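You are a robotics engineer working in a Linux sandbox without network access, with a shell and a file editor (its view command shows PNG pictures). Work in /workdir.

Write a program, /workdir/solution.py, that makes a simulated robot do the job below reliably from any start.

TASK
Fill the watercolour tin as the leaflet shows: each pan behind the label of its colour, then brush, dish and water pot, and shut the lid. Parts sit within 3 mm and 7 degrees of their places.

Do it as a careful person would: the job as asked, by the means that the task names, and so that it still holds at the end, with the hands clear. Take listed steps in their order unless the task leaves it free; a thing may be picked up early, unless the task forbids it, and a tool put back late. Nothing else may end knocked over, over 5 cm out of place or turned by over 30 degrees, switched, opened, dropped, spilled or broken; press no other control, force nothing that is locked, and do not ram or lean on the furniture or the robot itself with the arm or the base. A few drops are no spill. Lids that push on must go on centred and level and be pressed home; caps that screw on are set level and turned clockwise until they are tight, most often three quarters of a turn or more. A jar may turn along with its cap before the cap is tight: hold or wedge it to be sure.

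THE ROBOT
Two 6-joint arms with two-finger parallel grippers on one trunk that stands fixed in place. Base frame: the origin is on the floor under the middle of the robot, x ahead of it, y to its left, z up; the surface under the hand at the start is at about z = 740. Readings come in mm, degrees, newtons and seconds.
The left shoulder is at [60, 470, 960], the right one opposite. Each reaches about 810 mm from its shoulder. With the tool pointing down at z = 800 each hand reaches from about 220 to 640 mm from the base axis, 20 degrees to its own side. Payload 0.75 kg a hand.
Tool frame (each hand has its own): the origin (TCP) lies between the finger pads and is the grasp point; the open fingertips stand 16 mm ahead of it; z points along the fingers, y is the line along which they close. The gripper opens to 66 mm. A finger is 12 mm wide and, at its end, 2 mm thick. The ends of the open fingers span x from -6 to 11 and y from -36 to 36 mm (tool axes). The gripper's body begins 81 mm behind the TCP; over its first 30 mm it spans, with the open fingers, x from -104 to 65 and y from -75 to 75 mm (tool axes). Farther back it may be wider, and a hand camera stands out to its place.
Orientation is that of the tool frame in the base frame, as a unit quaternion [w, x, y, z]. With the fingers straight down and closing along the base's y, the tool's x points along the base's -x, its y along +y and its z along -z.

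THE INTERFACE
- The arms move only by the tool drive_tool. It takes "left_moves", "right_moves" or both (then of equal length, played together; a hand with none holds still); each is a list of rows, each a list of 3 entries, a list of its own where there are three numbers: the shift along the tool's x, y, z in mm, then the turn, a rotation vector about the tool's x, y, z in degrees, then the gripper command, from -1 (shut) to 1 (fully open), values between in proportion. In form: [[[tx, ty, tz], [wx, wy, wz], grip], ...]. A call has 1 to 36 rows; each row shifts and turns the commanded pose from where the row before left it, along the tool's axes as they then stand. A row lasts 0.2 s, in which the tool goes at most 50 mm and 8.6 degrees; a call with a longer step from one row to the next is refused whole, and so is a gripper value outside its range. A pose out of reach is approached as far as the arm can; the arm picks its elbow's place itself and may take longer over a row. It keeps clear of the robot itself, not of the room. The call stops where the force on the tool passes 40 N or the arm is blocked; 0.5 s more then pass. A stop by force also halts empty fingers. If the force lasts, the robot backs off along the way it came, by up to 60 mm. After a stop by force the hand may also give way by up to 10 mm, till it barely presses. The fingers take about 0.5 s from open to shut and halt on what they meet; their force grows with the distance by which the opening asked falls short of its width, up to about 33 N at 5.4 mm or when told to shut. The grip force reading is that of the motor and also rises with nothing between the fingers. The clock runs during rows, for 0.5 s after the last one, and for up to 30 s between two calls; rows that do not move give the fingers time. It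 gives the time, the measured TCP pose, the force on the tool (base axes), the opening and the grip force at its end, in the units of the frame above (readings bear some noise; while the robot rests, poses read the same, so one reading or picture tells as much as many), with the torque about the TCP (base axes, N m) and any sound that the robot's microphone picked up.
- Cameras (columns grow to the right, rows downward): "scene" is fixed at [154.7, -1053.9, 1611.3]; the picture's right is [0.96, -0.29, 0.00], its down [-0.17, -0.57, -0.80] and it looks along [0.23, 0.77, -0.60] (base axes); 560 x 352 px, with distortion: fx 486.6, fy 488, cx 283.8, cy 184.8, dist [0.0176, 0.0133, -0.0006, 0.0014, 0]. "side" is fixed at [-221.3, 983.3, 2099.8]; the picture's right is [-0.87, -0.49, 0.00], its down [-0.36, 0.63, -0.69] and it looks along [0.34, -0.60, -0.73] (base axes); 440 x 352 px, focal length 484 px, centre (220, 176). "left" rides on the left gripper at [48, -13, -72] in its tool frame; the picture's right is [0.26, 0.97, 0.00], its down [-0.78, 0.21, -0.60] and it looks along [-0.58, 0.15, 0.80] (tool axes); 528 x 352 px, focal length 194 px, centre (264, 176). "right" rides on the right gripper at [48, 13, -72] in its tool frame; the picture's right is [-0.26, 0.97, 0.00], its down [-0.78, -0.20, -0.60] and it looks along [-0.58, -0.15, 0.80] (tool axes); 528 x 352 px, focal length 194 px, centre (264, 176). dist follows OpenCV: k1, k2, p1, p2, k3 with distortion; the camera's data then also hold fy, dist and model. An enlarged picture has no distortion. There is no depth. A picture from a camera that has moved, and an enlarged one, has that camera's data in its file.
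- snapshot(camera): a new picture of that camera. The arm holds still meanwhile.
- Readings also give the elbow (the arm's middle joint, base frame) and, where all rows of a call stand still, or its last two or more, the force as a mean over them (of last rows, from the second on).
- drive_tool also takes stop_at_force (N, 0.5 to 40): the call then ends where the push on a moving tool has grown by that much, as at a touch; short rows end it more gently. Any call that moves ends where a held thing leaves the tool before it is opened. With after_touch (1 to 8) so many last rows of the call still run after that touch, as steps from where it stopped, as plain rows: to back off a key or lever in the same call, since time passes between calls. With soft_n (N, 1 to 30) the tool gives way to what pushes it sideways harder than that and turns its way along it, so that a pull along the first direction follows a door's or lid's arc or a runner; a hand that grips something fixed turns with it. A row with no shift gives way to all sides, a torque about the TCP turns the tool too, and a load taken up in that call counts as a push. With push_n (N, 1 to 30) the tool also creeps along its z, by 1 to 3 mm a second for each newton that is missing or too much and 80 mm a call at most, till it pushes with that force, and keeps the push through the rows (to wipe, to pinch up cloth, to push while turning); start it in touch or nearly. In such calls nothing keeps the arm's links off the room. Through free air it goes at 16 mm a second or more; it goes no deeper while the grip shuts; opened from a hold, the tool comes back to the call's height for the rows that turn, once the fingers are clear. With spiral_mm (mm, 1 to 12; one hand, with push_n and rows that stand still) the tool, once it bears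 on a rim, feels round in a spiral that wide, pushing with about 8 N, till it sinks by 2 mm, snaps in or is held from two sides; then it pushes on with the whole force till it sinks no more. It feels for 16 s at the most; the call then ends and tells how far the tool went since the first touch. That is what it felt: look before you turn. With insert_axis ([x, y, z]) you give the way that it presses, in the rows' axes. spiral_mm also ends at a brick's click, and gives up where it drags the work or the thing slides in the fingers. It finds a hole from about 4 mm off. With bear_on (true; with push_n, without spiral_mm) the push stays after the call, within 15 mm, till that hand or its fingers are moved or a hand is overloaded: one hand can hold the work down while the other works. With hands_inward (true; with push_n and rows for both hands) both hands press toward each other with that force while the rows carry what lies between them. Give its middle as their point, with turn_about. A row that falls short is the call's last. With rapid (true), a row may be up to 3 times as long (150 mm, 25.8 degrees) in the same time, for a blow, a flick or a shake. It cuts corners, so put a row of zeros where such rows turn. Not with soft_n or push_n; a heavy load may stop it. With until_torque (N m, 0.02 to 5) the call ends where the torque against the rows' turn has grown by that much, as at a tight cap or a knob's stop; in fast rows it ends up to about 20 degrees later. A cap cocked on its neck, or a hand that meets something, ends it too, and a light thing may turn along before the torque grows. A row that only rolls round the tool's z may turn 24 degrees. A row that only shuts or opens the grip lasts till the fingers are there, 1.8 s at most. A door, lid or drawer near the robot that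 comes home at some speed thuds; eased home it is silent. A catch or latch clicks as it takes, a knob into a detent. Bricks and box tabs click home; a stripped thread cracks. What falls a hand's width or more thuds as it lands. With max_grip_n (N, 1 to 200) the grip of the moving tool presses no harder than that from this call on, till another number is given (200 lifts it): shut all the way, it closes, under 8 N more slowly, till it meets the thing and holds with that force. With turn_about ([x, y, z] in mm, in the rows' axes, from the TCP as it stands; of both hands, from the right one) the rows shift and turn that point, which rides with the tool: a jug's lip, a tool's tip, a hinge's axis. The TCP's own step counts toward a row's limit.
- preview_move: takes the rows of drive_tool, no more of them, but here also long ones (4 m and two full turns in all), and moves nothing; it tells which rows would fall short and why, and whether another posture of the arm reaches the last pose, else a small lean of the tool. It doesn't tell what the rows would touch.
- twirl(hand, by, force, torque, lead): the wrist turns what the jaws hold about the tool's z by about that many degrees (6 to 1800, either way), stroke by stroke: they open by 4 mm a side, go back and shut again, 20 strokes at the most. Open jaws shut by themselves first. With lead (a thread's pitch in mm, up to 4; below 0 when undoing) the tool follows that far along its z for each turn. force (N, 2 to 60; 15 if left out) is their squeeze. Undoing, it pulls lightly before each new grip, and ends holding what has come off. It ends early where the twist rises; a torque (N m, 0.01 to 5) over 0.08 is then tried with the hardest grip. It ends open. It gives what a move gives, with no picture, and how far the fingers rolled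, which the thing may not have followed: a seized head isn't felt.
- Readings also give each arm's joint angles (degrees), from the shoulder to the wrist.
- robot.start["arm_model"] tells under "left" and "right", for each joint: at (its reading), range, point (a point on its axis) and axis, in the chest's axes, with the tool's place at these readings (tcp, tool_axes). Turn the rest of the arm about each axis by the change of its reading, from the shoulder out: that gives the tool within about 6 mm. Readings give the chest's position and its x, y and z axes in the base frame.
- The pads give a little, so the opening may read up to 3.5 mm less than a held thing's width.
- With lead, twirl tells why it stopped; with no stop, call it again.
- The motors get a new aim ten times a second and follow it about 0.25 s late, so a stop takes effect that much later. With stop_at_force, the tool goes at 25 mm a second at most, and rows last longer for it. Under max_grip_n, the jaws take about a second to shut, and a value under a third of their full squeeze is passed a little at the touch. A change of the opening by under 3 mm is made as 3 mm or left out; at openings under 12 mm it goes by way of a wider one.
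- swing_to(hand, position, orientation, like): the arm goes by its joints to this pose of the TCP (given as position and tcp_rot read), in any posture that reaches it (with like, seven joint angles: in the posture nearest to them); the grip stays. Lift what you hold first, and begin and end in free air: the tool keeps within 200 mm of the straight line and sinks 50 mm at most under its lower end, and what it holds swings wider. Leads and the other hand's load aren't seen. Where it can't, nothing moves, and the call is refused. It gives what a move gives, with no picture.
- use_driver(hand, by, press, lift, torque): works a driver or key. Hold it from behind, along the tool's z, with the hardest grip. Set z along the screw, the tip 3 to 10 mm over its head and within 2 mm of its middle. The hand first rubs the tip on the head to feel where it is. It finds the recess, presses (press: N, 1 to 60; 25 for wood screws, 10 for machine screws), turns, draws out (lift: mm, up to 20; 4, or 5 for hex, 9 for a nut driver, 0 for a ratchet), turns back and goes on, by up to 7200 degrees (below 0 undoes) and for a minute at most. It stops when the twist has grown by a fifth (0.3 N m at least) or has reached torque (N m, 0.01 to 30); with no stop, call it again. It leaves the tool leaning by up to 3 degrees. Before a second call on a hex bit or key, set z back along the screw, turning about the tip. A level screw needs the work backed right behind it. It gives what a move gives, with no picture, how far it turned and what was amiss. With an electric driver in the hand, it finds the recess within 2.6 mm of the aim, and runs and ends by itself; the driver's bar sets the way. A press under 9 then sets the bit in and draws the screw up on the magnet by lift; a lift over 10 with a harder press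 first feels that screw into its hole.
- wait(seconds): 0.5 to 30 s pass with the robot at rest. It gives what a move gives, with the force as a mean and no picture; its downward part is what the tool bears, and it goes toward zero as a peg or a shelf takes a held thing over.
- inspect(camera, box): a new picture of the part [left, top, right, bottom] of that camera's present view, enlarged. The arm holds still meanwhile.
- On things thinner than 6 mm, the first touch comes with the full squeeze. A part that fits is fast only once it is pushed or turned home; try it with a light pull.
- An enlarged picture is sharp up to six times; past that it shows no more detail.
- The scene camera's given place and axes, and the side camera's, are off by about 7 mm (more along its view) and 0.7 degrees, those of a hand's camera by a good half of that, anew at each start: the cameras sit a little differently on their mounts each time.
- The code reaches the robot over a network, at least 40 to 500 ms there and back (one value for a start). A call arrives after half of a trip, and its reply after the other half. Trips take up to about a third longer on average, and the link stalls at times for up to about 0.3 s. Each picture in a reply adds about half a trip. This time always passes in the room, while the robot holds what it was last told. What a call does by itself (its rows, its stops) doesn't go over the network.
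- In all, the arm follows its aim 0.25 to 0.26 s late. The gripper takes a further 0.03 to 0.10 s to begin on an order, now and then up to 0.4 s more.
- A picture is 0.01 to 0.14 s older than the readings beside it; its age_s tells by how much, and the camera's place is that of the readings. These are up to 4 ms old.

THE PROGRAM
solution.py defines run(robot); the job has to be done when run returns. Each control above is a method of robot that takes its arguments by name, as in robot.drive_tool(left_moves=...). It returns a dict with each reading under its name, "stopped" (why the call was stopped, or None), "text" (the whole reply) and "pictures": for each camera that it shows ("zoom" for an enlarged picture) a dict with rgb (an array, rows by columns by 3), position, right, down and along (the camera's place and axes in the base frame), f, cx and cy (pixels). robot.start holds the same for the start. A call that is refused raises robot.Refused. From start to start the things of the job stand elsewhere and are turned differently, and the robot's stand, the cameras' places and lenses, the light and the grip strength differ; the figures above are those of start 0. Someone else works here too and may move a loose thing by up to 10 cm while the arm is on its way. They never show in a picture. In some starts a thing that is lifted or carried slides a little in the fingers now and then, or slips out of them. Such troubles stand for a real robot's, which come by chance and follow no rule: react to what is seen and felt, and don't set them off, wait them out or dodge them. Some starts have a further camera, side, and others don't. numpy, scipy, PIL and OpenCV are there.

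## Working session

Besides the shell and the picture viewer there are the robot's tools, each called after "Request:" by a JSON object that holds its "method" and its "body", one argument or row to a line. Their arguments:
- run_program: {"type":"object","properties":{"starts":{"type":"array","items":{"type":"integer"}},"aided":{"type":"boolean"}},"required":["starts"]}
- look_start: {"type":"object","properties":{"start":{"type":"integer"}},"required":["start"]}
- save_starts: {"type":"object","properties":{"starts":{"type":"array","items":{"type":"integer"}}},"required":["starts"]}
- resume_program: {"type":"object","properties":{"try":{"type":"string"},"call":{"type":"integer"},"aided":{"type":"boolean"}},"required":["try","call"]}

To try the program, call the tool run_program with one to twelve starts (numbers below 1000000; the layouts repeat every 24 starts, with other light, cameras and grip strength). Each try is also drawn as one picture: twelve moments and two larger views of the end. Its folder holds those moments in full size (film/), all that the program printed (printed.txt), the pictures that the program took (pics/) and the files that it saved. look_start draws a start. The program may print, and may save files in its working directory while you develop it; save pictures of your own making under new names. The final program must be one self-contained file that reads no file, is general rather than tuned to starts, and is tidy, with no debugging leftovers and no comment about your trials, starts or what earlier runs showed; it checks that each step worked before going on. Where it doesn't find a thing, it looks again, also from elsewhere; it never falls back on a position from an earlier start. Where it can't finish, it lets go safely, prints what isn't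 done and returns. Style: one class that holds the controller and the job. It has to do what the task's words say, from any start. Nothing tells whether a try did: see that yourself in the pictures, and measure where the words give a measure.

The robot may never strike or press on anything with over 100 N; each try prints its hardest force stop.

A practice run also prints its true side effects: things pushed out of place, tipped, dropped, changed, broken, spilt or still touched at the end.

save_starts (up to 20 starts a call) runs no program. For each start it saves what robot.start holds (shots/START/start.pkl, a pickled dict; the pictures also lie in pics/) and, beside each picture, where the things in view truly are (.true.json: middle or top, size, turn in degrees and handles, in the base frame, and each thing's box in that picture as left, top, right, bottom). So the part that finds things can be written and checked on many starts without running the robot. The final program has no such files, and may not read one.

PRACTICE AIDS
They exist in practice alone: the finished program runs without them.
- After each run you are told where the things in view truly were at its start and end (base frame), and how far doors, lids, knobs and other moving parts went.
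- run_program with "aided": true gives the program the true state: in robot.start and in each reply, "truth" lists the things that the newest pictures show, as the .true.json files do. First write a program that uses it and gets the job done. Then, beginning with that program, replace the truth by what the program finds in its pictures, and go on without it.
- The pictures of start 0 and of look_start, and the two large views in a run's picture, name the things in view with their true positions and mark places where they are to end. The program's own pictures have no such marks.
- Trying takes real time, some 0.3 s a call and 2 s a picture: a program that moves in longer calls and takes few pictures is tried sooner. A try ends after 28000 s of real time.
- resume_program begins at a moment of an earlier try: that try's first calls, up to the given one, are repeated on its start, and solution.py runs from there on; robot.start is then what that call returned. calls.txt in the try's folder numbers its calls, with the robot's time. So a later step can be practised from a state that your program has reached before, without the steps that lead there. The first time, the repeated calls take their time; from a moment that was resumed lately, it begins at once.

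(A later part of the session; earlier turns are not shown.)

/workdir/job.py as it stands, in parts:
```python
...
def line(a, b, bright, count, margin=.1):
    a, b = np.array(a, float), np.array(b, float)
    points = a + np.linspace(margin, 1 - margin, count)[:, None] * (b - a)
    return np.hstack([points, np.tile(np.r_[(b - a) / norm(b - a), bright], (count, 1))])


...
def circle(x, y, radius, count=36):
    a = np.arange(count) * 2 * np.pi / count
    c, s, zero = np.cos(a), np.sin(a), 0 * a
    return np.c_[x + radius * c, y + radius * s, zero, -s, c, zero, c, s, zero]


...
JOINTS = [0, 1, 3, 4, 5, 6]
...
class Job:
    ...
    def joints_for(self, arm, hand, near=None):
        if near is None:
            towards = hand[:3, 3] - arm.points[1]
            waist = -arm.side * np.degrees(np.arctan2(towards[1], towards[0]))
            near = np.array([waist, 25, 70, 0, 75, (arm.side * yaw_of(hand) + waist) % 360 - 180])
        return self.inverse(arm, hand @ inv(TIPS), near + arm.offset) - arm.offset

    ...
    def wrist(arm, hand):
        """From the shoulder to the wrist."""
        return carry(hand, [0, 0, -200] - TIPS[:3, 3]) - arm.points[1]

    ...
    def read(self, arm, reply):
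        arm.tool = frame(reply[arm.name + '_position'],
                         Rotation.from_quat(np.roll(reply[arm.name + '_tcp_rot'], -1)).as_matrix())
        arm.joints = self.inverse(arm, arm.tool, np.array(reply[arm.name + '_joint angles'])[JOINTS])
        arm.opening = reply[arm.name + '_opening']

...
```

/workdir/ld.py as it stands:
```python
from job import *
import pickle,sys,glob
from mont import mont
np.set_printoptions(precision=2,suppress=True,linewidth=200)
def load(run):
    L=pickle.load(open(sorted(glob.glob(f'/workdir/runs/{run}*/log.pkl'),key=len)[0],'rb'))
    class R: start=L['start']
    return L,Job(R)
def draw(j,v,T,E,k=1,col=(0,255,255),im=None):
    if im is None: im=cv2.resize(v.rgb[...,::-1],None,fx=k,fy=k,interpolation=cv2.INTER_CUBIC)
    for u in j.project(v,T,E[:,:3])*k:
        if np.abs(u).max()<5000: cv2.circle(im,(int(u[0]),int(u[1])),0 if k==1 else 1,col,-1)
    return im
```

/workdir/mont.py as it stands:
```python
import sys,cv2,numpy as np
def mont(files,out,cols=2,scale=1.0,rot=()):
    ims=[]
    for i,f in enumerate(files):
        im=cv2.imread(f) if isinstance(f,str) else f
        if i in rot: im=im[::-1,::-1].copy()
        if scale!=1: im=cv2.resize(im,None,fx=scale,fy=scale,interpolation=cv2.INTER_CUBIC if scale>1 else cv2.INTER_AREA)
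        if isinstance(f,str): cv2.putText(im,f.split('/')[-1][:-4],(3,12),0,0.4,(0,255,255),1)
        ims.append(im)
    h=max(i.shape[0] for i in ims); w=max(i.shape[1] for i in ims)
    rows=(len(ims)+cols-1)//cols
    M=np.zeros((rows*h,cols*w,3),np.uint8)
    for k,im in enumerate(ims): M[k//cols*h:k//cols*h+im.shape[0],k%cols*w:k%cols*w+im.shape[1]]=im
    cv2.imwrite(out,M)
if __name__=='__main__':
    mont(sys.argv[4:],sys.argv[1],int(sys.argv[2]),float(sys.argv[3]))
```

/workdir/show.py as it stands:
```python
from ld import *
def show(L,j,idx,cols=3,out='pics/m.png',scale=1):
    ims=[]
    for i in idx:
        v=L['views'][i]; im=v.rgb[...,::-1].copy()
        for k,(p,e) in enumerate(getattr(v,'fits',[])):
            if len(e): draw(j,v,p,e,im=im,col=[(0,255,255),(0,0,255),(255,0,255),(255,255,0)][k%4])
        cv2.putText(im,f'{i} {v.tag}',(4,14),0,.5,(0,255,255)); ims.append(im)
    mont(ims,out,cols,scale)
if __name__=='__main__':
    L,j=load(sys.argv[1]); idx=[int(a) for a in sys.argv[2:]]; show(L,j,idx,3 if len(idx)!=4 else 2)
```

```bash
cd /workdir; sed -n '1,97p;451,521p' runs/019*/trace.txt | cut -c1-220
```

```text
[6 v1 8s] eye right 84 [ 44.9  11.2 -93.7]
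[8 v2 12s]   tin survey_tin OK 620 0.96 0.99 [ 16.9 -43.    3. ] [-1.2  3.1 -6.2] z752.6 tilt3.3
[10 v3 17s]   tin calibrate OK 588 0.97 0.97 [-2.2  1.7 -0.9] [-0.3 -0.1 -0. ] z749.6 tilt0.3
[12 v4 20s]   tin calibrate OK 436 0.95 0.95 [ 1.1 -2.1 -1.3] [-0.7  0.4 -0. ] z748.9 tilt0.8
[14 v5 24s]   tin calibrate OK 412 0.96 0.94 [-0.5 -0.6 -0.3] [-0.2  0.1  0.1] z750.0 tilt0.2
[14 v5 24s] offsets [ 0.9  0.3  0.1 -2.7  1.2 -1.9] [203.81 191.12 193.14]
[16 v6 28s] scan green:373,-290,93/20 purple:379,-375,93/4 brush:558,-315,-87/4 dish:456,-264,123/10 pot:479,-369,0/2
[18 v7 35s] scan green:373,-290,93/20 purple:379,-374,93/3 brush:558,-315,-87/4 dish:456,-264,123/10 pot:479,-369,0/2
[22 v9 46s] eye left 84 [ 45.2 -14.8 -84.1]
[24 v10 50s]   tin survey_tin OK 618 0.95 0.98 [-16.4   1.   -3.9] [-1.5  1.6  1.2] z748.2 tilt2.2
[26 v11 55s]   tin calibrate OK 574 0.98 0.98 [-0.1  1.4  0.4] [-0.  -0.2  0.1] z750.5 tilt0.2
[28 v12 58s]   tin calibrate OK 404 0.96 0.95 [-1.9 -0.3  0.2] [-0.1 -0.3  0.1] z750.3 tilt0.3
[30 v13 62s]   tin calibrate OK 476 0.97 0.96 [ 0.2  0.2 -0.3] [-0.2  0.  -0.1] z750.1 tilt0.2
[30 v13 62s] offsets [ 0.2  0.   0.  -0.6 -2.1 -0.7] [221.85 198.59 197.5 ]
[32 v14 66s] scan blue:563,277,102/4 teal:378,242,102/7 green:373,-290,93/20 brown:501,265,99/2 white:440,254,102/3 yellow:451,186,123/8 orange:579,193,102/2 red:394,159,102/6 pink:517,182,102/6 purple:379,-374,93/3 brus
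[34 v15 71s] scan blue:562,276,102/7 teal:378,241,99/4 green:373,-290,93/20 brown:501,264,102/2 white:439,253,102/3 yellow:450,185,123/8 orange:578,192,102/8 red:394,159,102/6 pink:516,181,102/7 purple:379,-374,93/3 brus
[34 v15 71s] INSTALL blue
[34 v15 71s]  plan 0 4.6 ('left', 0, 0) True 0.0s
[36 v16 76s]   part confirm OK 123 0.96 0.4 [0.5 0.3 2. ] [-0.   0.  -1.2] z763.0
[37 v16 80s]   ease fetch z770.5 [-2.2  0.8 -1.9]
[38 v17 80s]   part confirm OK 128 1.0 0.4 [0.4 0.2 0.1] [-0.  0. -0.] z763.0
[39 v17 84s]   ease fetch z755.5 [0.6 0.6 1.7]
[42 v18 87s]   part see_hold OK 108 0.98 0.3 [ 0.  -0.9  0.1] [-0.   0.7  0.5] z789.7
[44 v19 91s]   part see_hold OK 82 0.73 0.19 [-0.1 -0.   0. ] [ 0.1  0.5 -0.3] z802.0
[44 v19 91s]   tin see_both OK 177 0.95 0.86 [0.4 1.  0.6] [ 0.  -0.2 -0. ] z750.5 tilt0.2
[46 v19 96s]   ease insert z769.7 [-0.6 -0.1 -0.4]
[47 v20 96s]   part see_hold OK 91 0.8 0.2 [ 0.4 -0.  -0.6] [-0.2 -4.3  0.3] z774.5
[47 v20 96s]   tin see_both OK 87 0.78 0.82 [ 0.  -0.3 -0.3] [-0.1  0.2 -0. ] z750.5 tilt0.1
[48 v20 100s]   ease insert z762.2 [-1.7  1.1 -3.2]
[49 v20 103s]   ease insert z769.2 [-0.1 -0.7 -1.6]
[50 v20 106s]   ease insert z762.2 [-0.9 -0.  -0.5]
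[51 v20 109s]   ease insert z752.4 [-0.1 -0.3  3.4]
[55 v21 115s]   part release OK 127 0.99 0.36 [-1.  -1.2  0. ] [ 0.1  0.2 -0. ] z758.2
[55 v21 115s]   tin release OK 296 0.94 0.92 [0.2 0.7 0.2] [ 0.3 -0.2  0. ] z750.3 tilt0.3
[55 v21 115s]  HOME blue [0.8 0.6 0.1] [ -0.1   0.7 179.9] TRUE [421.0, 43.0, 751.0] tilt 0 off [ 0.7 -0.3] dyaw 0.0 tin [416.0, -58.0] -94.0
[55 v21 115s] INSTALL teal
[55 v21 115s]  plan 0 21.9 ('left', 15, 0) True 0.0s
[57 v22 119s]   part confirm OK 128 1.0 0.4 [ 2.8 -0.9  2. ] [-0.   0.   1.9] z763.0
[58 v22 122s]   ease fetch z771.8 [-0.6  0.3  0.6]
[59 v23 122s]   part confirm OK 128 1.0 0.4 [0.2 0.2 0.4] [-0.  0.  0.] z763.4
[60 v23 126s]   ease fetch z757.2 [-0.4 -0.1 -0. ]
[63 v24 130s]   part see_hold OK 104 1.0 0.28 [-0.3  0.1 -0.4] [-0.2  0.2 -0.2] z794.5
[65 v25 134s]   part see_hold OK 76 0.75 0.19 [1.3 0.2 0.4] [ 0.3  1.4 -0.7] z804.5
[65 v25 134s]   tin see_both OK 211 0.95 0.92 [-1.2 -0.2 -0.5] [-0.3  0.3  0.2] z750.4 tilt0.1
[67 v25 139s]   ease insert z769.1 [-2.2  0.7 -1.7]
[68 v26 139s]   part see_hold OK 72 0.75 0.19 [-0.9  0.6  0. ] [-2.7 -1.7  2.8] z773.7
[68 v26 139s]   tin see_both OK 182 0.85 0.88 [ 0.3 -0.4  0.2] [-0.1 -0.1 -0.2] z750.5 tilt0.1
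[69 v26 143s]   ease insert z761.1 [-0.4 -1.1 -0.7]
[70 v26 146s]   ease insert z768.1 [-1.   2.2 -5.6]
[71 v26 148s]   ease insert z761.1 [0.1 0.2 0.3]
[72 v26 151s]   ease insert z751.3 [ 2.9 -1.8  7. ]
[73 v26 154s]   ease insert z769.1 [ 1.   0.8 -1. ]
[74 v27 154s]   part see_hold OK 92 0.83 0.2 [-0.2 -0.7 -0.2] [ 2.6  0.2 -2.4] z774.3
[74 v27 154s]   tin see_both OK 202 0.93 0.89 [0.2 0.5 0.1] [ 0.1 -0.1  0.1] z750.4 tilt0.2
[75 v27 158s]   ease insert z761.3 [-0.5  1.5 -2.9]
[76 v27 161s]   ease insert z768.3 [-2.   2.2 -2.4]
[77 v27 164s]   ease insert z761.3 [-0.4  0.5  0.4]
[78 v27 167s]   ease insert z751.5 [ 0.6 -0.8  4.1]
[79 v27 170s]   ease insert z769.3 [-0.7  0.3 -2.2]
[80 v28 170s]   part see_hold OK 90 0.83 0.21 [-0.1 -0.  -0.1] [0.1 0.  0.1] z773.2
[80 v28 170s]   tin see_both OK 198 0.92 0.88 [ 0.1 -0.4  0.1] [ 0.  -0.1  0.2] z750.5 tilt0.2
[81 v28 174s]   ease insert z761.5 [-0.4 -1.4  2.8]
[82 v28 177s]   ease insert z768.5 [-1.1  1.5 -2.8]
[83 v28 180s]   ease insert z761.5 [-0.   0.1  1.2]
[84 v28 183s]   ease insert z751.7 [ 0.3 -0.   3.7]
[85 v28 186s]   ease insert z769.5 [-0.8  1.6 -3.7]
[86 v29 186s]   part see_hold OK 90 0.83 0.21 [-0.1 -0.  -0.1] [ 0.1  0.1 -0. ] z771.8
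[86 v29 186s]   tin see_both OK 196 0.89 0.88 [-1.1 -0.6 -0.1] [-0.1  0.2  0. ] z750.6 tilt0.1
[87 v29 189s]   ease insert z761.6 [-0.6  1.2 -1. ]
[88 v29 192s]   ease insert z768.6 [ 0.1 -1.5  2.3]
[89 v29 195s]   ease insert z761.6 [ 0.2 -0.1  1.4]
[90 v29 198s]   ease insert z751.8 [ 0.1 -0.6  1.4]
[94 v30 204s]   part release OK 126 0.98 0.34 [-1.9 -1.2 -0.1] [-0.4  0.9  0.1] z758.2
[94 v30 204s]   tin release OK 397 0.95 0.95 [1.4 0.9 0.4] [ 0.3 -0.3  0. ] z750.5 tilt0.5
[94 v30 204s]  HOME teal [ 0.5  0.4 -0.2] [   0.8    0.1 -179.9] TRUE [417.0, -6.0, 751.0] tilt 0 off [0.9 1.2] dyaw 0.0 tin [415.0, -56.0] -93.0
[94 v30 204s] INSTALL green
[94 v30 204s]  plan 0 2.0 ('right', 0, 180) True 0.0s
[97 v31 213s]   part confirm OK 128 1.0 0.4 [-2.1  0.1  1.2] [ 0. -0.  1.] z762.2
[98 v31 217s]   ease fetch z769.7 [-0.9 -0.2  0.2]
[99 v32 217s]   part confirm OK 128 1.0 0.4 [ 0.2 -0.   0.1] [ 0.  -0.4  0. ] z762.3
[100 v32 220s]   ease fetch z754.8 [-0.3  0.4 -1. ]
[103 v33 224s]   part see_hold OK 123 0.96 0.38 [-0.1  0.1 -0.2] [ 0.9 -0.1  0.1] z791.8
[105 v34 228s]   part see_hold OK 110 0.86 0.34 [-0.2  0.1  0. ] [-0.  -0.2  0.1] z799.3
[105 v34 228s]   tin see_both OK 175 0.98 0.9 [  2.6 -13.5  -0.7] [-0.4  0.6 -0.5] z750.4 tilt0.3
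[107 v34 233s]   ease insert z767.0 [-0.1 -0.  -1.9]
[108 v35 233s]   part see_hold OK 125 0.98 0.34 [ 0.1 -0.  -0.2] [-0.  -0.  -0.1] z773.3
[108 v35 233s]   tin see_both OK 100 0.7 0.89 [0.8 0.2 7. ] [ 4.9  1.4 -0.6] z755.5 tilt5.0
[109 v35 236s]   ease insert z774.0 [-1.3 -1.2 -5.9]
[110 v36 236s]   part see_hold OK 126 0.98 0.35 [ 0.  0. -0.] [0. 0. 0.] z776.2
[110 v36 236s]   tin see_both OK 95 0.71 0.89 [ 0.4 -0.1  0.1] [-0.1  0.7 -0.3] z755.4 tilt5.2
[111 v36 240s]   ease insert z766.2 [-1.  -0.7 -0.8]
[112 v36 243s]   ease insert z773.2 [ 0.3 -0.1 -2.6]
[113 v36 246s]   ease insert z766.2 [-0.9 -0.6  1.6]
[114 v36 249s]   ease insert z756.4 [0.2 0.5 2.6]
[118 v37 254s]   part release OK 128 1.0 0.36 [ 1.8  0.6 -7.8] [4.1 2.2 0.9] z757.2
[118 v37 254s]   tin release OK 256 0.95 0.92 [-1.1 -0.7 -7.6] [-4.8 -2.4  0.9] z750.0 tilt0.1
[118 v37 254s]  HOME green [-0.4 -0.5 -0.4] [  -0.3    1.  -180. ] TRUE [413.0, -56.0, 751.0] tilt 0 off [ 0.1 -0.2] dyaw 0.0 tin [415.0, -56.0] -93.0
[449 v112 974s] INSTALL brush
[449 v112 974s]  plan 0 24.6 ('right', 15, 0) True 0.1s
[451 v113 978s]   part confirm OK 111 0.87 0.26 [0.3 2.9 0.6] [-0.  0.  1.] z765.6
[452 v113 982s]   ease fetch z773.4 [ 1.5 -0.3  1.6]
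[453 v114 982s]   part confirm OK 128 0.97 0.26 [ 0.8 -0.1  1. ] [-0.   0.   0.1] z766.6
[454 v114 985s]   ease fetch z759.4 [-0.7 -0.4  0.2]
[457 v115 989s]   part see_hold OK 84 0.89 0.22 [ 0.7 -0.9 -0.2] [ 0.  -4.8 -0.9] z795.3
[459 v116 994s]   part see_hold OK 84 0.88 0.24 [0.2 0.3 0.6] [ 0.   0.3 -0.2] z795.7
[459 v116 994s]   tin see_both OK 66 0.89 0.83 [ 1.9 -0.1  0.1] [-1.  -0.   0.1] z751.0 tilt1.2
[461 v116 999s]   ease insert z765.5 [-0.8 -1.8 -5.1]
[462 v117 999s]   part see_hold OK 78 0.82 0.21 [-0.9  0.2 -3.2] [-0.  -1.  -0.2] z764.2
[462 v117 999s]   tin see_both FAIL 7 0.47 0.69  z747.4 tilt0.0
[464 v118 1004s]   tin survey_tin OK 144 0.98 0.93 [-0.5  1.1 -0.9] [ 1.2 -0.5 -0.1] z749.6 tilt0.3
[466 v119 1010s]   part see_hold OK 79 0.81 0.21 [ 1.2 -0.3  1.5] [-0.  -2.2 -0.2] z798.4
[466 v119 1010s]   tin see_both OK 64 0.88 0.85 [-0.6 -1.2  0.3] [-0.6  0.5 -0. ] z750.2 tilt0.6
[468 v119 1015s]   ease insert z767.4 [2.1 0.6 1.7]
[469 v120 1015s]   part see_hold OK 86 0.9 0.23 [-0.7  0.1 -0.2] [-0.   2.4  0.2] z774.0
[469 v120 1015s]   tin see_both FAIL 11 0.85 0.75  z750.5 tilt0.0
[471 v121 1020s]   tin survey_tin OK 143 0.98 0.93 [ 0.9  0.6 -0.3] [ 0.4 -0.6 -0.1] z749.7 tilt0.4
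[473 v122 1025s]   part see_hold OK 88 0.9 0.24 [ 1.1 -0.1  1.8] [-0.  -1.7  0.1] z799.0
[473 v122 1025s]   tin see_both OK 68 0.89 0.82 [-0.6 -0.6  0.6] [-0.3  0.5  0.2] z750.4 tilt0.5
[475 v122 1030s]   ease insert z766.2 [1.5 0.3 1.6]
[476 v123 1030s]   part see_hold OK 79 0.84 0.22 [-1.7  0.1 -1.2] [0.  5.3 0.5] z773.2
[476 v123 1030s]   tin see_both FAIL 9 0.56 0.65  z750.6 tilt0.0
[478 v124 1035s]   tin survey_tin OK 142 0.97 0.93 [ 0.9  0.8 -0.5] [ 0.3 -0.3 -0.1] z749.7 tilt0.3
[480 v125 1040s]   part see_hold OK 93 0.97 0.24 [1.1 0.1 1.4] [ 0.  -3.4 -0.4] z795.0
[480 v125 1040s]   tin see_both OK 65 0.9 0.83 [-1.2 -0.5  0.8] [-0.2  0.4  0.2] z750.6 tilt0.4
[482 v125 1046s]   ease insert z766.3 [ 0.8 -0.2 -1. ]
[483 v126 1046s]   part see_hold OK 87 0.94 0.22 [-0.2 -0.2 -0.4] [-0.  -0.   0.1] z771.7
[483 v126 1046s]   tin see_both FAIL 15 0.71 0.66  z750.0 tilt0.0
[485 v127 1050s]   tin survey_tin OK 149 0.99 0.93 [ 1.1  0.9 -0.9] [ 0.3 -0.6 -0.2] z749.6 tilt0.5
[487 v128 1056s]   part see_hold OK 87 0.9 0.24 [0.2 0.1 0.5] [ 0.  -0.1 -0.1] z793.4
[487 v128 1056s]   tin see_both OK 63 0.89 0.83 [-0.5 -1.2  0.9] [-0.4  0.4  0. ] z750.6 tilt0.5
[489 v128 1062s]   ease insert z765.8 [-0.4 -0.3  0.8]
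[490 v129 1062s]   part see_hold OK 87 0.94 0.22 [-0.5  0.1 -1.5] [ 0.  -0.3 -0. ] z772.1
[490 v129 1062s]   tin see_both FAIL 13 0.65 0.68  z742.5 tilt0.2
[492 v130 1066s]   tin survey_tin OK 148 1.0 0.93 [ 0.7  1.  -0.5] [0.6 0.1 0. ] z749.9 tilt0.1
[492 v130 1066s] TROUBLE it could not be brought to its place 10.6
[494 v130 1070s] INSTALL brush
[496 v131 1074s]   part see_hold OK 93 0.97 0.24 [1.  0.2 0.1] [ 0.  -3.6 -0.5] z799.0
[496 v131 1074s]   tin see_both OK 50 0.68 0.84 [-0.3 -0.9  7.2] [3.5 0.2 0. ] z756.0 tilt3.6
[498 v131 1080s]   ease insert z778.2 [-1.  -1.1  0. ]
[499 v132 1080s]   part see_hold OK 86 0.9 0.23 [-0.6 -0.   0. ] [-0.  2.  0.] z783.5
[499 v132 1080s]   tin see_both FAIL 21 0.95 0.74  z750.0 tilt0.0
[501 v133 1085s]   tin survey_tin OK 129 0.93 0.93 [ 0.4  0.2 -7.3] [-3.6 -0.2  0.1] z749.9 tilt0.1
[503 v134 1090s]   part see_hold OK 95 0.97 0.24 [0.3 0.  0.1] [ 0.  -0.8  0.1] z796.2
[503 v134 1090s]   tin see_both OK 66 0.88 0.84 [-1.2 -0.5 -0. ] [-0.4  0.1 -0.1] z750.1 tilt0.5
[505 v134 1096s]   ease insert z767.0 [-0.7  0.5  0.7]
[506 v135 1096s]   part see_hold OK 86 0.91 0.22 [-0.3 -0.  -0.6] [-0.  -0.1 -0. ] z772.6
[506 v135 1096s]   tin see_both FAIL 16 0.89 0.67  z750.0 tilt0.0
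[508 v136 1100s]   tin survey_tin OK 137 0.98 0.94 [ 1.1  0.9 -0. ] [ 0.4 -0.4 -0.1] z749.8 tilt0.3
[510 v137 1106s]   part see_hold OK 88 0.93 0.24 [ 0.6 -0.2  1.4] [-0.   0.   0.1] z797.8
[510 v137 1106s]   tin see_both OK 73 0.91 0.83 [-0.7 -1.1  0.2] [-0.6  0.5  0.2] z750.3 tilt0.7
[512 v137 1111s]   ease insert z766.3 [-0.2 -0.3  1.5]
[513 v138 1111s]   part see_hold OK 79 0.83 0.22 [-1.9  0.2 -1.8] [0.  4.4 0.5] z772.2
[513 v138 1111s]   tin see_both FAIL 17 0.77 0.66  z745.7 tilt2.0
[515 v139 1116s]   tin survey_tin OK 146 0.99 0.93 [ 0.   0.7 -0.4] [ 0.5 -0.5 -0.1] z749.6 tilt0.4
[517 v140 1121s]   part see_hold OK 93 0.98 0.24 [ 1.  -0.1  2.3] [ 0. -1.  0.] z800.3
[517 v140 1121s]   tin see_both OK 69 0.9 0.83 [-0.5 -0.5  0.6] [-0.3  0.6  0.1] z750.5 tilt0.5
[519 v140 1127s]   ease insert z766.0 [-1.8 -1.1 -1.9]
[520 v141 1127s]   part see_hold OK 82 0.88 0.22 [-1.  -0.  -1.4] [-0.   2.5  0.4] z769.6
[520 v141 1127s]   tin see_both FAIL 10 0.59 0.69  z748.5 tilt0.1
[522 v142 1132s]   tin survey_tin OK 138 0.99 0.93 [ 0.9  0.6 -0.3] [ 0.4 -0.4 -0.1] z749.9 tilt0.2
[524 v143 1137s]   part see_hold OK 90 0.94 0.24 [0.9 0.1 1.6] [ 0.  -2.1 -0.4] z797.0
[524 v143 1137s]   tin see_both OK 65 0.88 0.82 [-1.  -0.5  0.2] [-0.5  0.5  0.1] z750.5 tilt0.6
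[526 v143 1142s]   ease insert z765.8 [ 0.4 -0.8  0.4]
[527 v144 1142s]   part see_hold OK 84 0.9 0.22 [-0.5 -0.1 -1.5] [-0.  -0.3  0. ] z771.7
[527 v144 1142s]   tin see_both FAIL 15 1.0 0.68  z750.0 tilt0.0
[529 v145 1147s]   tin survey_tin OK 132 0.93 0.93 [ 1.4  0.5 -0.4] [ 0.4 -0.6 -0.1] z749.8 tilt0.4
[529 v145 1147s] TROUBLE it could not be brought to its place 10.6
[531 v145 1151s] INSTALL brush
```

```bash
cd /workdir; python show.py 019 116 117 120 26 27 35 10 2 118
```

```text
(no output)
```

View /workdir/pics/m.png

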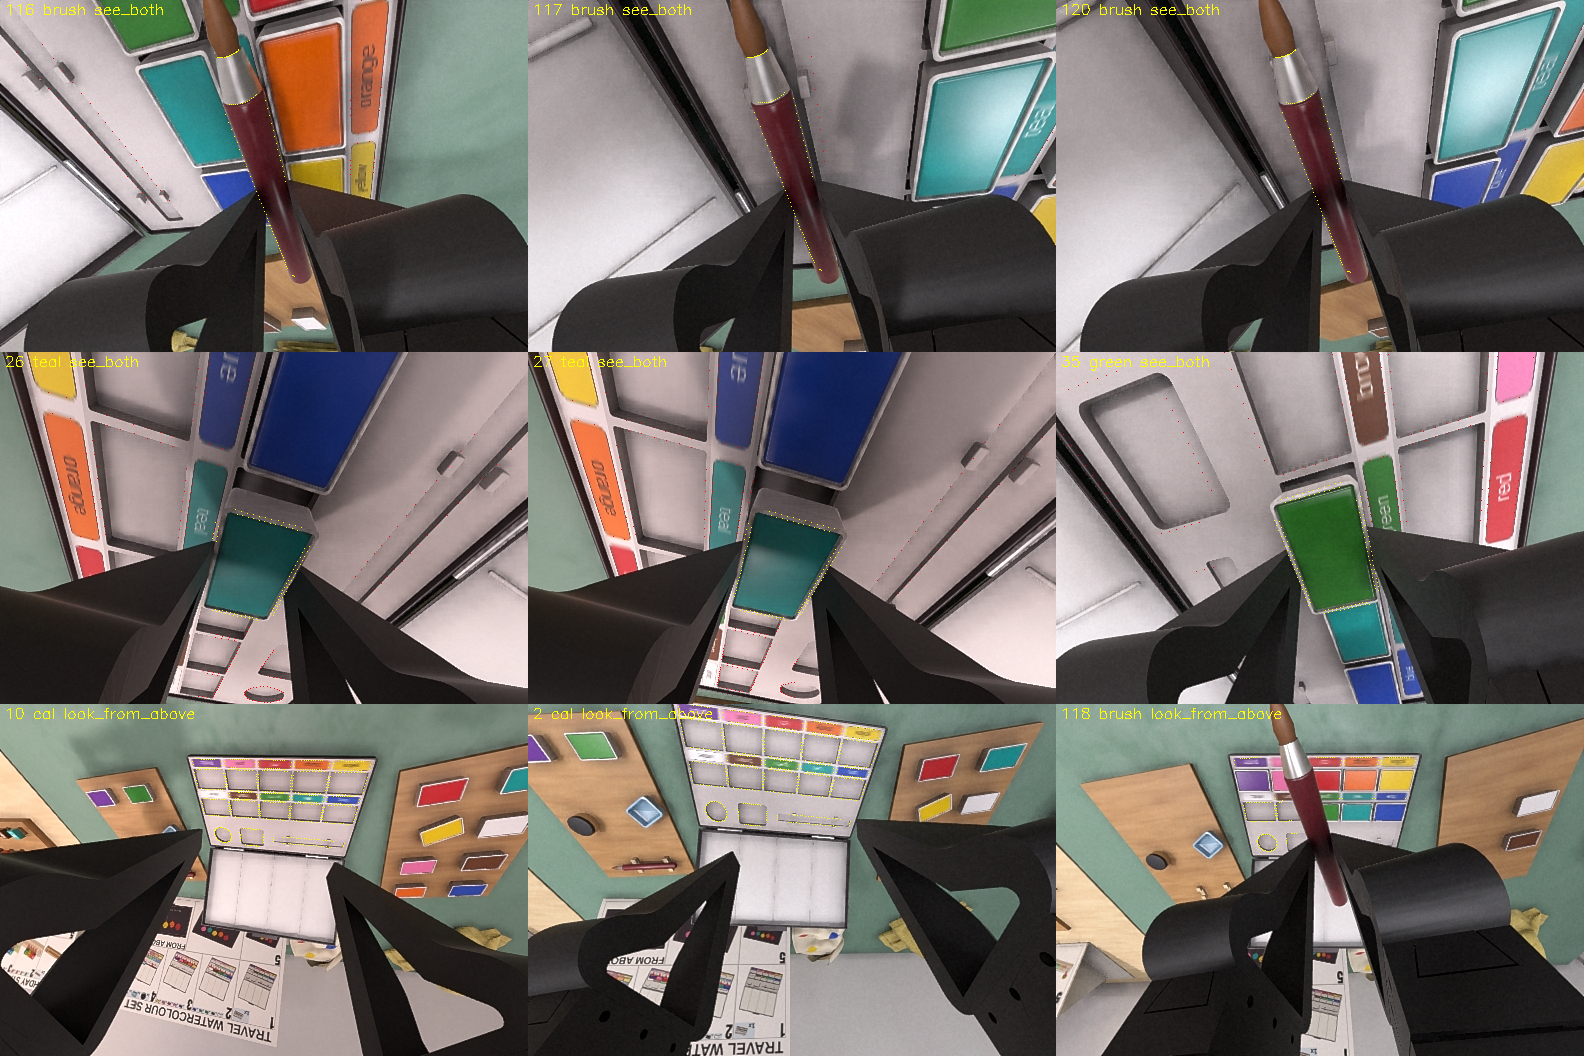

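```bash
cd /workdir; cat > plot.py <<'EOF'
import numpy as np, cv2
def scatter(x,y,c=None,title='',w=390,h=300,xl=None,yl=None):
    im=np.full((h,w,3),255,'u1'); x=np.asarray(x,float); y=np.asarray(y,float)
    xl=xl or (x.min()-1e-3,x.max()+1e-3); yl=yl or (y.min()-1e-3,y.max()+1e-3)
    X=lambda v:int(35+(np.clip(v,*xl)-xl[0])/(xl[1]-xl[0])*(w-45)); Y=lambda v:int(h-20-(np.clip(v,*yl)-yl[0])/(yl[1]-yl[0])*(h-40))
    def ticks(a,b):
        s=10**np.floor(np.log10((b-a)/3)); s*= 5 if (b-a)/s>20 else 2 if (b-a)/s>8 else 1
        return np.arange(np.ceil(a/s),np.floor(b/s)+1)*s
    for t in ticks(*xl): cv2.line(im,(X(t),20),(X(t),h-20),(220,220,220)); cv2.putText(im,f'{t:.3g}',(X(t)-10,h-6),0,.35,(0,0,0))
    for t in ticks(*yl): cv2.line(im,(35,Y(t)),(w-10,Y(t)),(220,220,220)); cv2.putText(im,f'{t:.3g}',(2,Y(t)+4),0,.35,(0,0,0))
    if c is None: c=np.zeros(len(x))
    c=np.asarray(c,float); cc=cv2.applyColorMap((255*(c-c.min())/(np.ptp(c)+1e-9)).astype('u1')[:,None],cv2.COLORMAP_JET)[:,0]
    for a,b,k in zip(x,y,cc): cv2.circle(im,(X(a),Y(b)),2,tuple(int(v) for v in k),-1)
    cv2.putText(im,title,(35,13),0,.42,(0,0,0)); return im
def grid(ims,cols,out='/workdir/pics/m.png'):
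    while len(ims)%cols: ims.append(np.full_like(ims[0],255))
    cv2.imwrite(out,np.vstack([np.hstack(ims[i:i+cols]) for i in range(0,len(ims),cols)]))
EOF
cat > lagan.py <<'EOF'
from ld import *
from plot import *
L,j=load(sys.argv[1]); ims=[]
for r,arm in enumerate(L['arms']):
    rows=[];prev=np.array([[.1, 1., .85, .12, .2, .2], [-.1, -.3, -.15, -.12, -.2, -.2]])
    for n,q0,q1,g,e,lag,who in L['moves']:
        if n!=arm.name: continue
        w=j.joints_for(arm,g,q0); way=np.clip((w-q0)/.04,-1,1)
        wr=j.wrist(arm,g); b,f=prev+np.outer([.0029,.0013],[0,norm(wr[:2]),0,0,0,0]); cmd=w-(b+f)/2-way*(f-b)/2
        if g[2,3]>(760 if who=='insert' else 750): rows.append(np.r_[w-q0,q1-cmd,q1-w,g[2,3],norm(wr[:2])])
        prev=lag
    R=np.array(rows); print(arm.name,len(R),np.median(np.abs(R[:,12:18]),0))
    for k in range(6): ims.append(scatter(R[:,k],R[:,6+k],R[:,19],f'{arm.name} j{k} reached-cmd vs step',xl=(-4,4)))
grid(ims,4)
EOF
python lagan.py 019; python - <<'EOF'
import json,glob
f=sorted(glob.glob('/workdir/shots/9/pics/*.true.json'))[0]
d=json.load(open(f))
for t in (d if isinstance(d,list) else d.get('things',d)): print(str(t)[:330])
EOF
```

```text
left 95 [0.05 0.14 0.21 0.09 0.18 0.14]
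right 150 [0.04 0.1  0.17 0.11 0.17 0.13]
{'name': 'watercolour tin', 'centre': [416.0, -57.0, 747.0], 'size': [262.0, 158.0, 14.0], 'yaw': -94.0, 'tilt': 0, 'foot_top_z': [740.0, 754.0], 'box': [0, 0, 209, 129]}
{'name': 'teal refill pan', 'centre': [371.0, 243.0, 756.0], 'size': [47.0, 28.0, 14.0], 'yaw': -80.0, 'tilt': 0, 'foot_top_z': [749.0, 763.0], 'box': [307, 68, 346, 93]}
{'name': 'red refill pan', 'centre': [387.0, 160.0, 756.0], 'size': [47.0, 28.0, 14.0], 'yaw': -80.0, 'tilt': 0, 'foot_top_z': [749.0, 763.0], 'box': [248, 64, 283, 89]}
{'name': 'white refill pan', 'centre': [432.0, 254.0, 756.0], 'size': [47.0, 28.0, 14.0], 'yaw': -80.0, 'tilt': 0, 'foot_top_z': [749.0, 763.0], 'box': [299, 113, 333, 134]}
{'name': 'yellow refill pan', 'centre': [443.0, 187.0, 756.0], 'size': [47.0, 28.0, 14.0], 'yaw': 122.0, 'tilt': 0, 'foot_top_z': [749.0, 763.0], 'box': [256, 106, 289, 133]}
{'name': 'brown refill pan', 'centre': [493.0, 265.0, 756.0], 'size': [47.0, 28.0, 14.0], 'yaw': -80.0, 'tilt': 0, 'foot_top_z': [749.0, 763.0], 'box': [294, 147, 323, 165]}
{'name': 'pink refill pan', 'centre': [509.0, 183.0, 756.0], 'size': [47.0, 28.0, 14.0], 'yaw': -80.0, 'tilt': 0, 'foot_top_z': [749.0, 763.0], 'box': [247, 145, 275, 163]}
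{'name': 'blue refill pan', 'centre': [554.0, 276.0, 756.0], 'size': [47.0, 28.0, 14.0], 'yaw': -80.0, 'tilt': 0, 'foot_top_z': [749.0, 763.0], 'box': [289, 175, 315, 191]}
{'name': 'orange refill pan', 'centre': [569.0, 194.0, 756.0], 'size': [47.0, 28.0, 14.0], 'yaw': -80.0, 'tilt': 0, 'foot_top_z': [749.0, 763.0], 'box': [247, 173, 272, 188]}
{'name': 'green refill pan', 'centre': [379.0, -289.0, 756.0], 'size': [47.0, 28.0, 14.0], 'yaw': -86.0, 'tilt': 0, 'foot_top_z': [749.0, 763.0]}
{'name': 'purple refill pan', 'centre': [385.0, -373.0, 756.0], 'size': [47.0, 28.0, 14.0], 'yaw': -86.0, 'tilt': 0, 'foot_top_z': [749.0, 763.0]}
{'name': 'travel brush', 'centre': [567.0, -313.0, 760.0], 'size': [12.0, 12.0, 120.0], 'yaw': 5.0, 'tilt': 90, 'foot_top_z': [754.0, 766.0]}
{'name': 'small blue dish', 'centre': [461.0, -263.0, 756.0], 'size': [44.0, 34.0, 15.0], 'yaw': -57.0, 'tilt': 0, 'foot_top_z': [749.0, 764.0]}
{'name': 'little water pot', 'centre': [485.0, -367.0, 758.0], 'size': [32.0, 32.0, 19.0], 'yaw': 144.0, 'tilt': 0, 'foot_top_z': [749.0, 768.0]}
{'name': 'pan board', 'centre': [470.0, 218.0, 744.0], 'size': [175.0, 250.0, 9.0], 'yaw': -80.0, 'tilt': 0, 'foot_top_z': [740.0, 749.0], 'box': [232, 46, 363, 193]}
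{'name': 'watercolour tin lid', 'centre': [561.0, -66.0, 802.0], 'handles': [[615.0, -70.0, 865.0]], 'moves': 'turns', 'axis': [0.06, 1.0, 0.0], 'pivot': [496.0, -62.0, 754.0], 'now': 135.0, 'shut_open': [0.0, 135.0], 'box': [0, 87, 187, 230]}
```

View /workdir/pics/m.png

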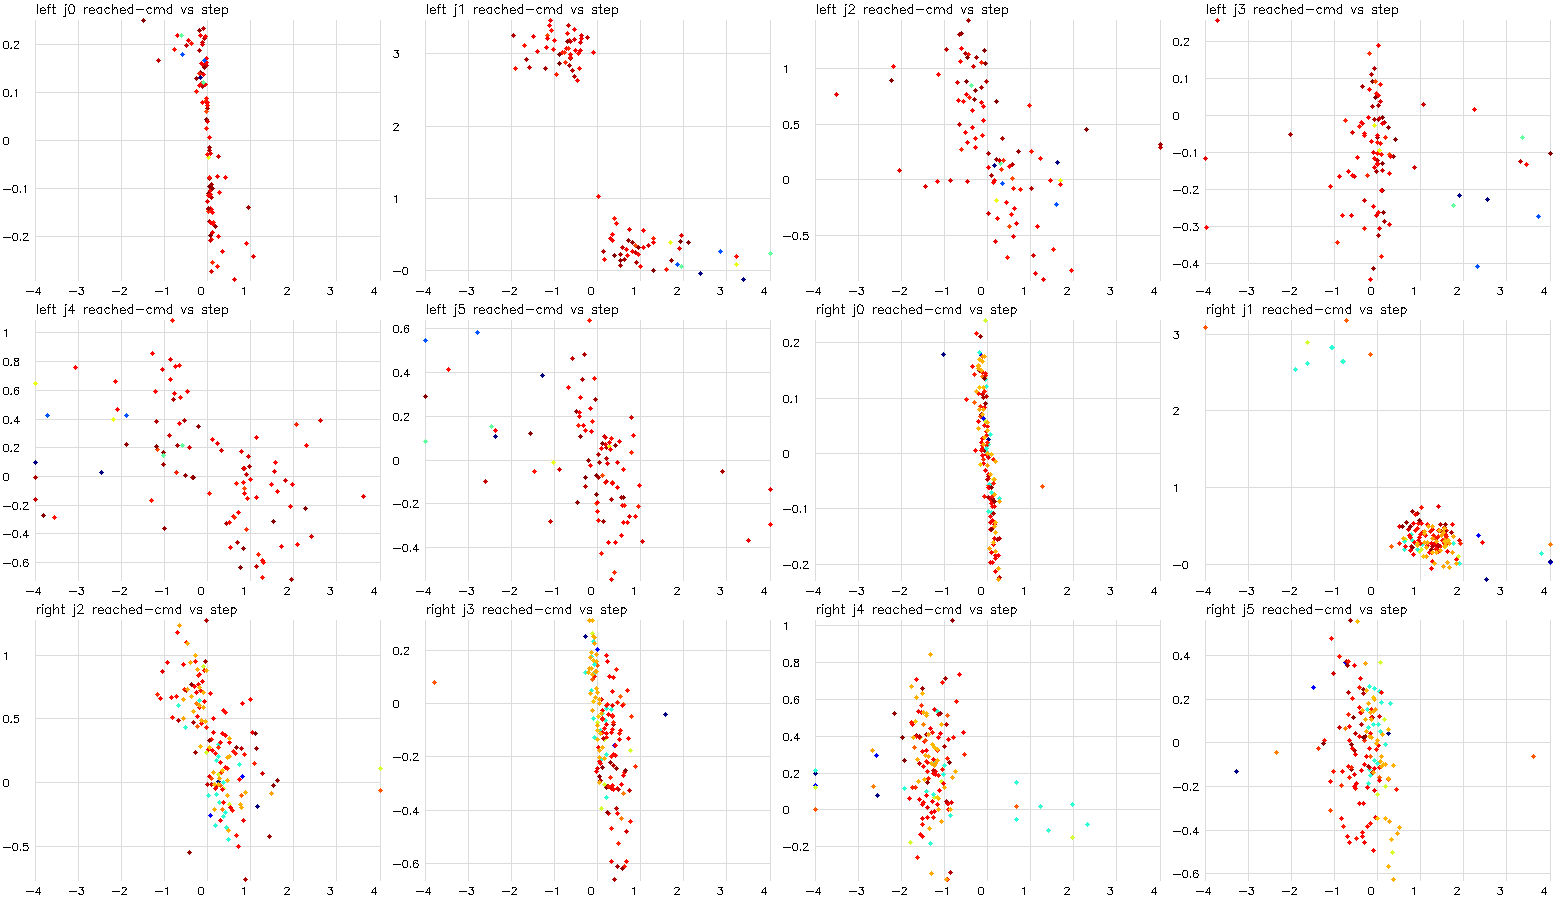

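```bash
cd /workdir; cat > lagan.py <<'EOF'
from ld import *
from plot import *
L,j=load(sys.argv[1]); ims=[]
arm=L['arms'][1]
rows=[];prev=np.array([[.1, 1., .85, .12, .2, .2], [-.1, -.3, -.15, -.12, -.2, -.2]])
for n,q0,q1,g,e,lag,who in L['moves']:
    if n!=arm.name: continue
    w=j.joints_for(arm,g,q0); way=np.clip((w-q0)/.04,-1,1)
    wr=j.wrist(arm,g); b,f=prev+np.outer([.0029,.0013],[0,norm(wr[:2]),0,0,0,0]); cmd=w-(b+f)/2-way*(f-b)/2
    if g[2,3]>(760 if who=='insert' else 750): rows.append(np.r_[w-q0,q1-cmd,q1-w,g[2,3],norm(wr[:2]),q1,way*(f-b)/2,(b+f)/2])
    prev=lag
R=np.array(rows)[25:]
for k in range(6): ims.append(scatter(np.arange(len(R)),R[:,6+k],np.sign(R[:,k]),f'j{k} reached-cmd vs time'))
for k in range(6): ims.append(scatter(R[:,20+k],R[:,6+k],np.arange(len(R)),f'j{k} reached-cmd vs angle'))
grid(ims,4)
print(np.corrcoef(R[:,6:12].T)); print(np.corrcoef(R[:,12:18].T)); print(R[:,12:18].std(0))
print([np.corrcoef(R[1:,6+k],R[:-1,6+k])[0,1].round(2) for k in range(6)])
log=[l for l in L['log'] if 'right_position' in l[2]]
for l in log[600:612]:
    r=l[2]; j.read(arm,r); print(l[0],len(l[1].get('right_moves',[])),np.array(r['right_joint angles'])[JOINTS],arm.joints-np.array(r['right_joint angles'])[JOINTS],r['right_position'])
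EOF
python lagan.py 019
```

```text
[[ 1.    0.01  0.01 -0.13 -0.08  0.33]
 [ 0.01  1.   -0.4  -0.17 -0.    0.14]
 [ 0.01 -0.4   1.    0.2  -0.49 -0.14]
 [-0.13 -0.17  0.2   1.   -0.16 -0.59]
 [-0.08 -0.   -0.49 -0.16  1.    0.02]
 [ 0.33  0.14 -0.14 -0.59  0.02  1.  ]]
[[ 1.    0.05 -0.1  -0.28  0.03  0.44]
 [ 0.05  1.   -0.44 -0.16  0.28  0.16]
 [-0.1  -0.44  1.    0.37 -0.74 -0.29]
 [-0.28 -0.16  0.37  1.   -0.22 -0.71]
 [ 0.03  0.28 -0.74 -0.22  1.    0.06]
 [ 0.44  0.16 -0.29 -0.71  0.06  1.  ]]
[0.06 0.15 0.29 0.18 0.26 0.23]
[np.float64(0.1), np.float64(0.03), np.float64(0.14), np.float64(0.33), np.float64(0.11), np.float64(-0.1)]
drive_tool 5 [ 42.5  57.1  49.5  19.3  57.7 -48.2] [ 0.02  0.12 -0.18 -0.01  0.08 -0.05] [485.4, -4.0, 803.7]
drive_tool 10 [ 42.5  58.2  50.6  19.7  56.5 -48.9] [-0.03  0.14 -0.28 -0.13  0.19  0.15] [482.6, -7.2, 786.7]
drive_tool 15 [51.4 32.4 56.6  2.9 89.5 43.2] [-0.02  0.13 -0.22 -0.01  0.21  0.01] [374.2, -60.4, 987.2]
swing_to 0 [51.4 32.7 56.6  2.9 89.5 43.2] [ 0.    0.05 -0.07 -0.   -0.01  0.02] [374.2, -60.0, 984.4]
drive_tool 3 [51.4 32.7 55.7  3.  90.2 43.2] [-0.05  0.08 -0.12  0.05  0.05  0.02] [374.5, -59.5, 989.2]
drive_tool 15 [ 53.3  41.3  78.9   5.6  37.4 -33.8] [-0.05  0.04 -0.12 -0.06  0.12  0.06] [396.6, 0.6, 811.2]
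drive_tool 5 [ 44.5  50.5  64.1  15.2  41.5 -49.6] [-0.    0.14 -0.26 -0.14  0.22  0.15] [481.5, -7.2, 801.3]
drive_tool 10 [ 44.5  51.5  65.   15.7  39.9 -50.4] [ 0.01  0.12 -0.12  0.    0.   -0.02] [479.5, -8.8, 787.0]
drive_tool 15 [51.4 31.7 57.8  2.9 89.  43. ] [-0.06  0.04 -0.04 -0.01  0.12  0.03] [372.6, -63.0, 987.0]
drive_tool 14 [ 53.6  41.4  78.    4.8  39.4 -33.2] [-0.02  0.01 -0.12  0.08  0.04 -0.09] [393.9, 1.0, 813.1]
drive_tool 5 [ 44.8  51.   62.9  13.4  43.  -47.5] [-0.03  0.02 -0.09  0.05  0.12 -0.08] [481.0, -7.5, 800.9]
drive_tool 10 [ 44.9  52.   63.5  13.6  41.2 -47.8] [-0.05  0.04 -0.02 -0.07 -0.01 -0.02] [480.8, -7.9, 788.2]
```

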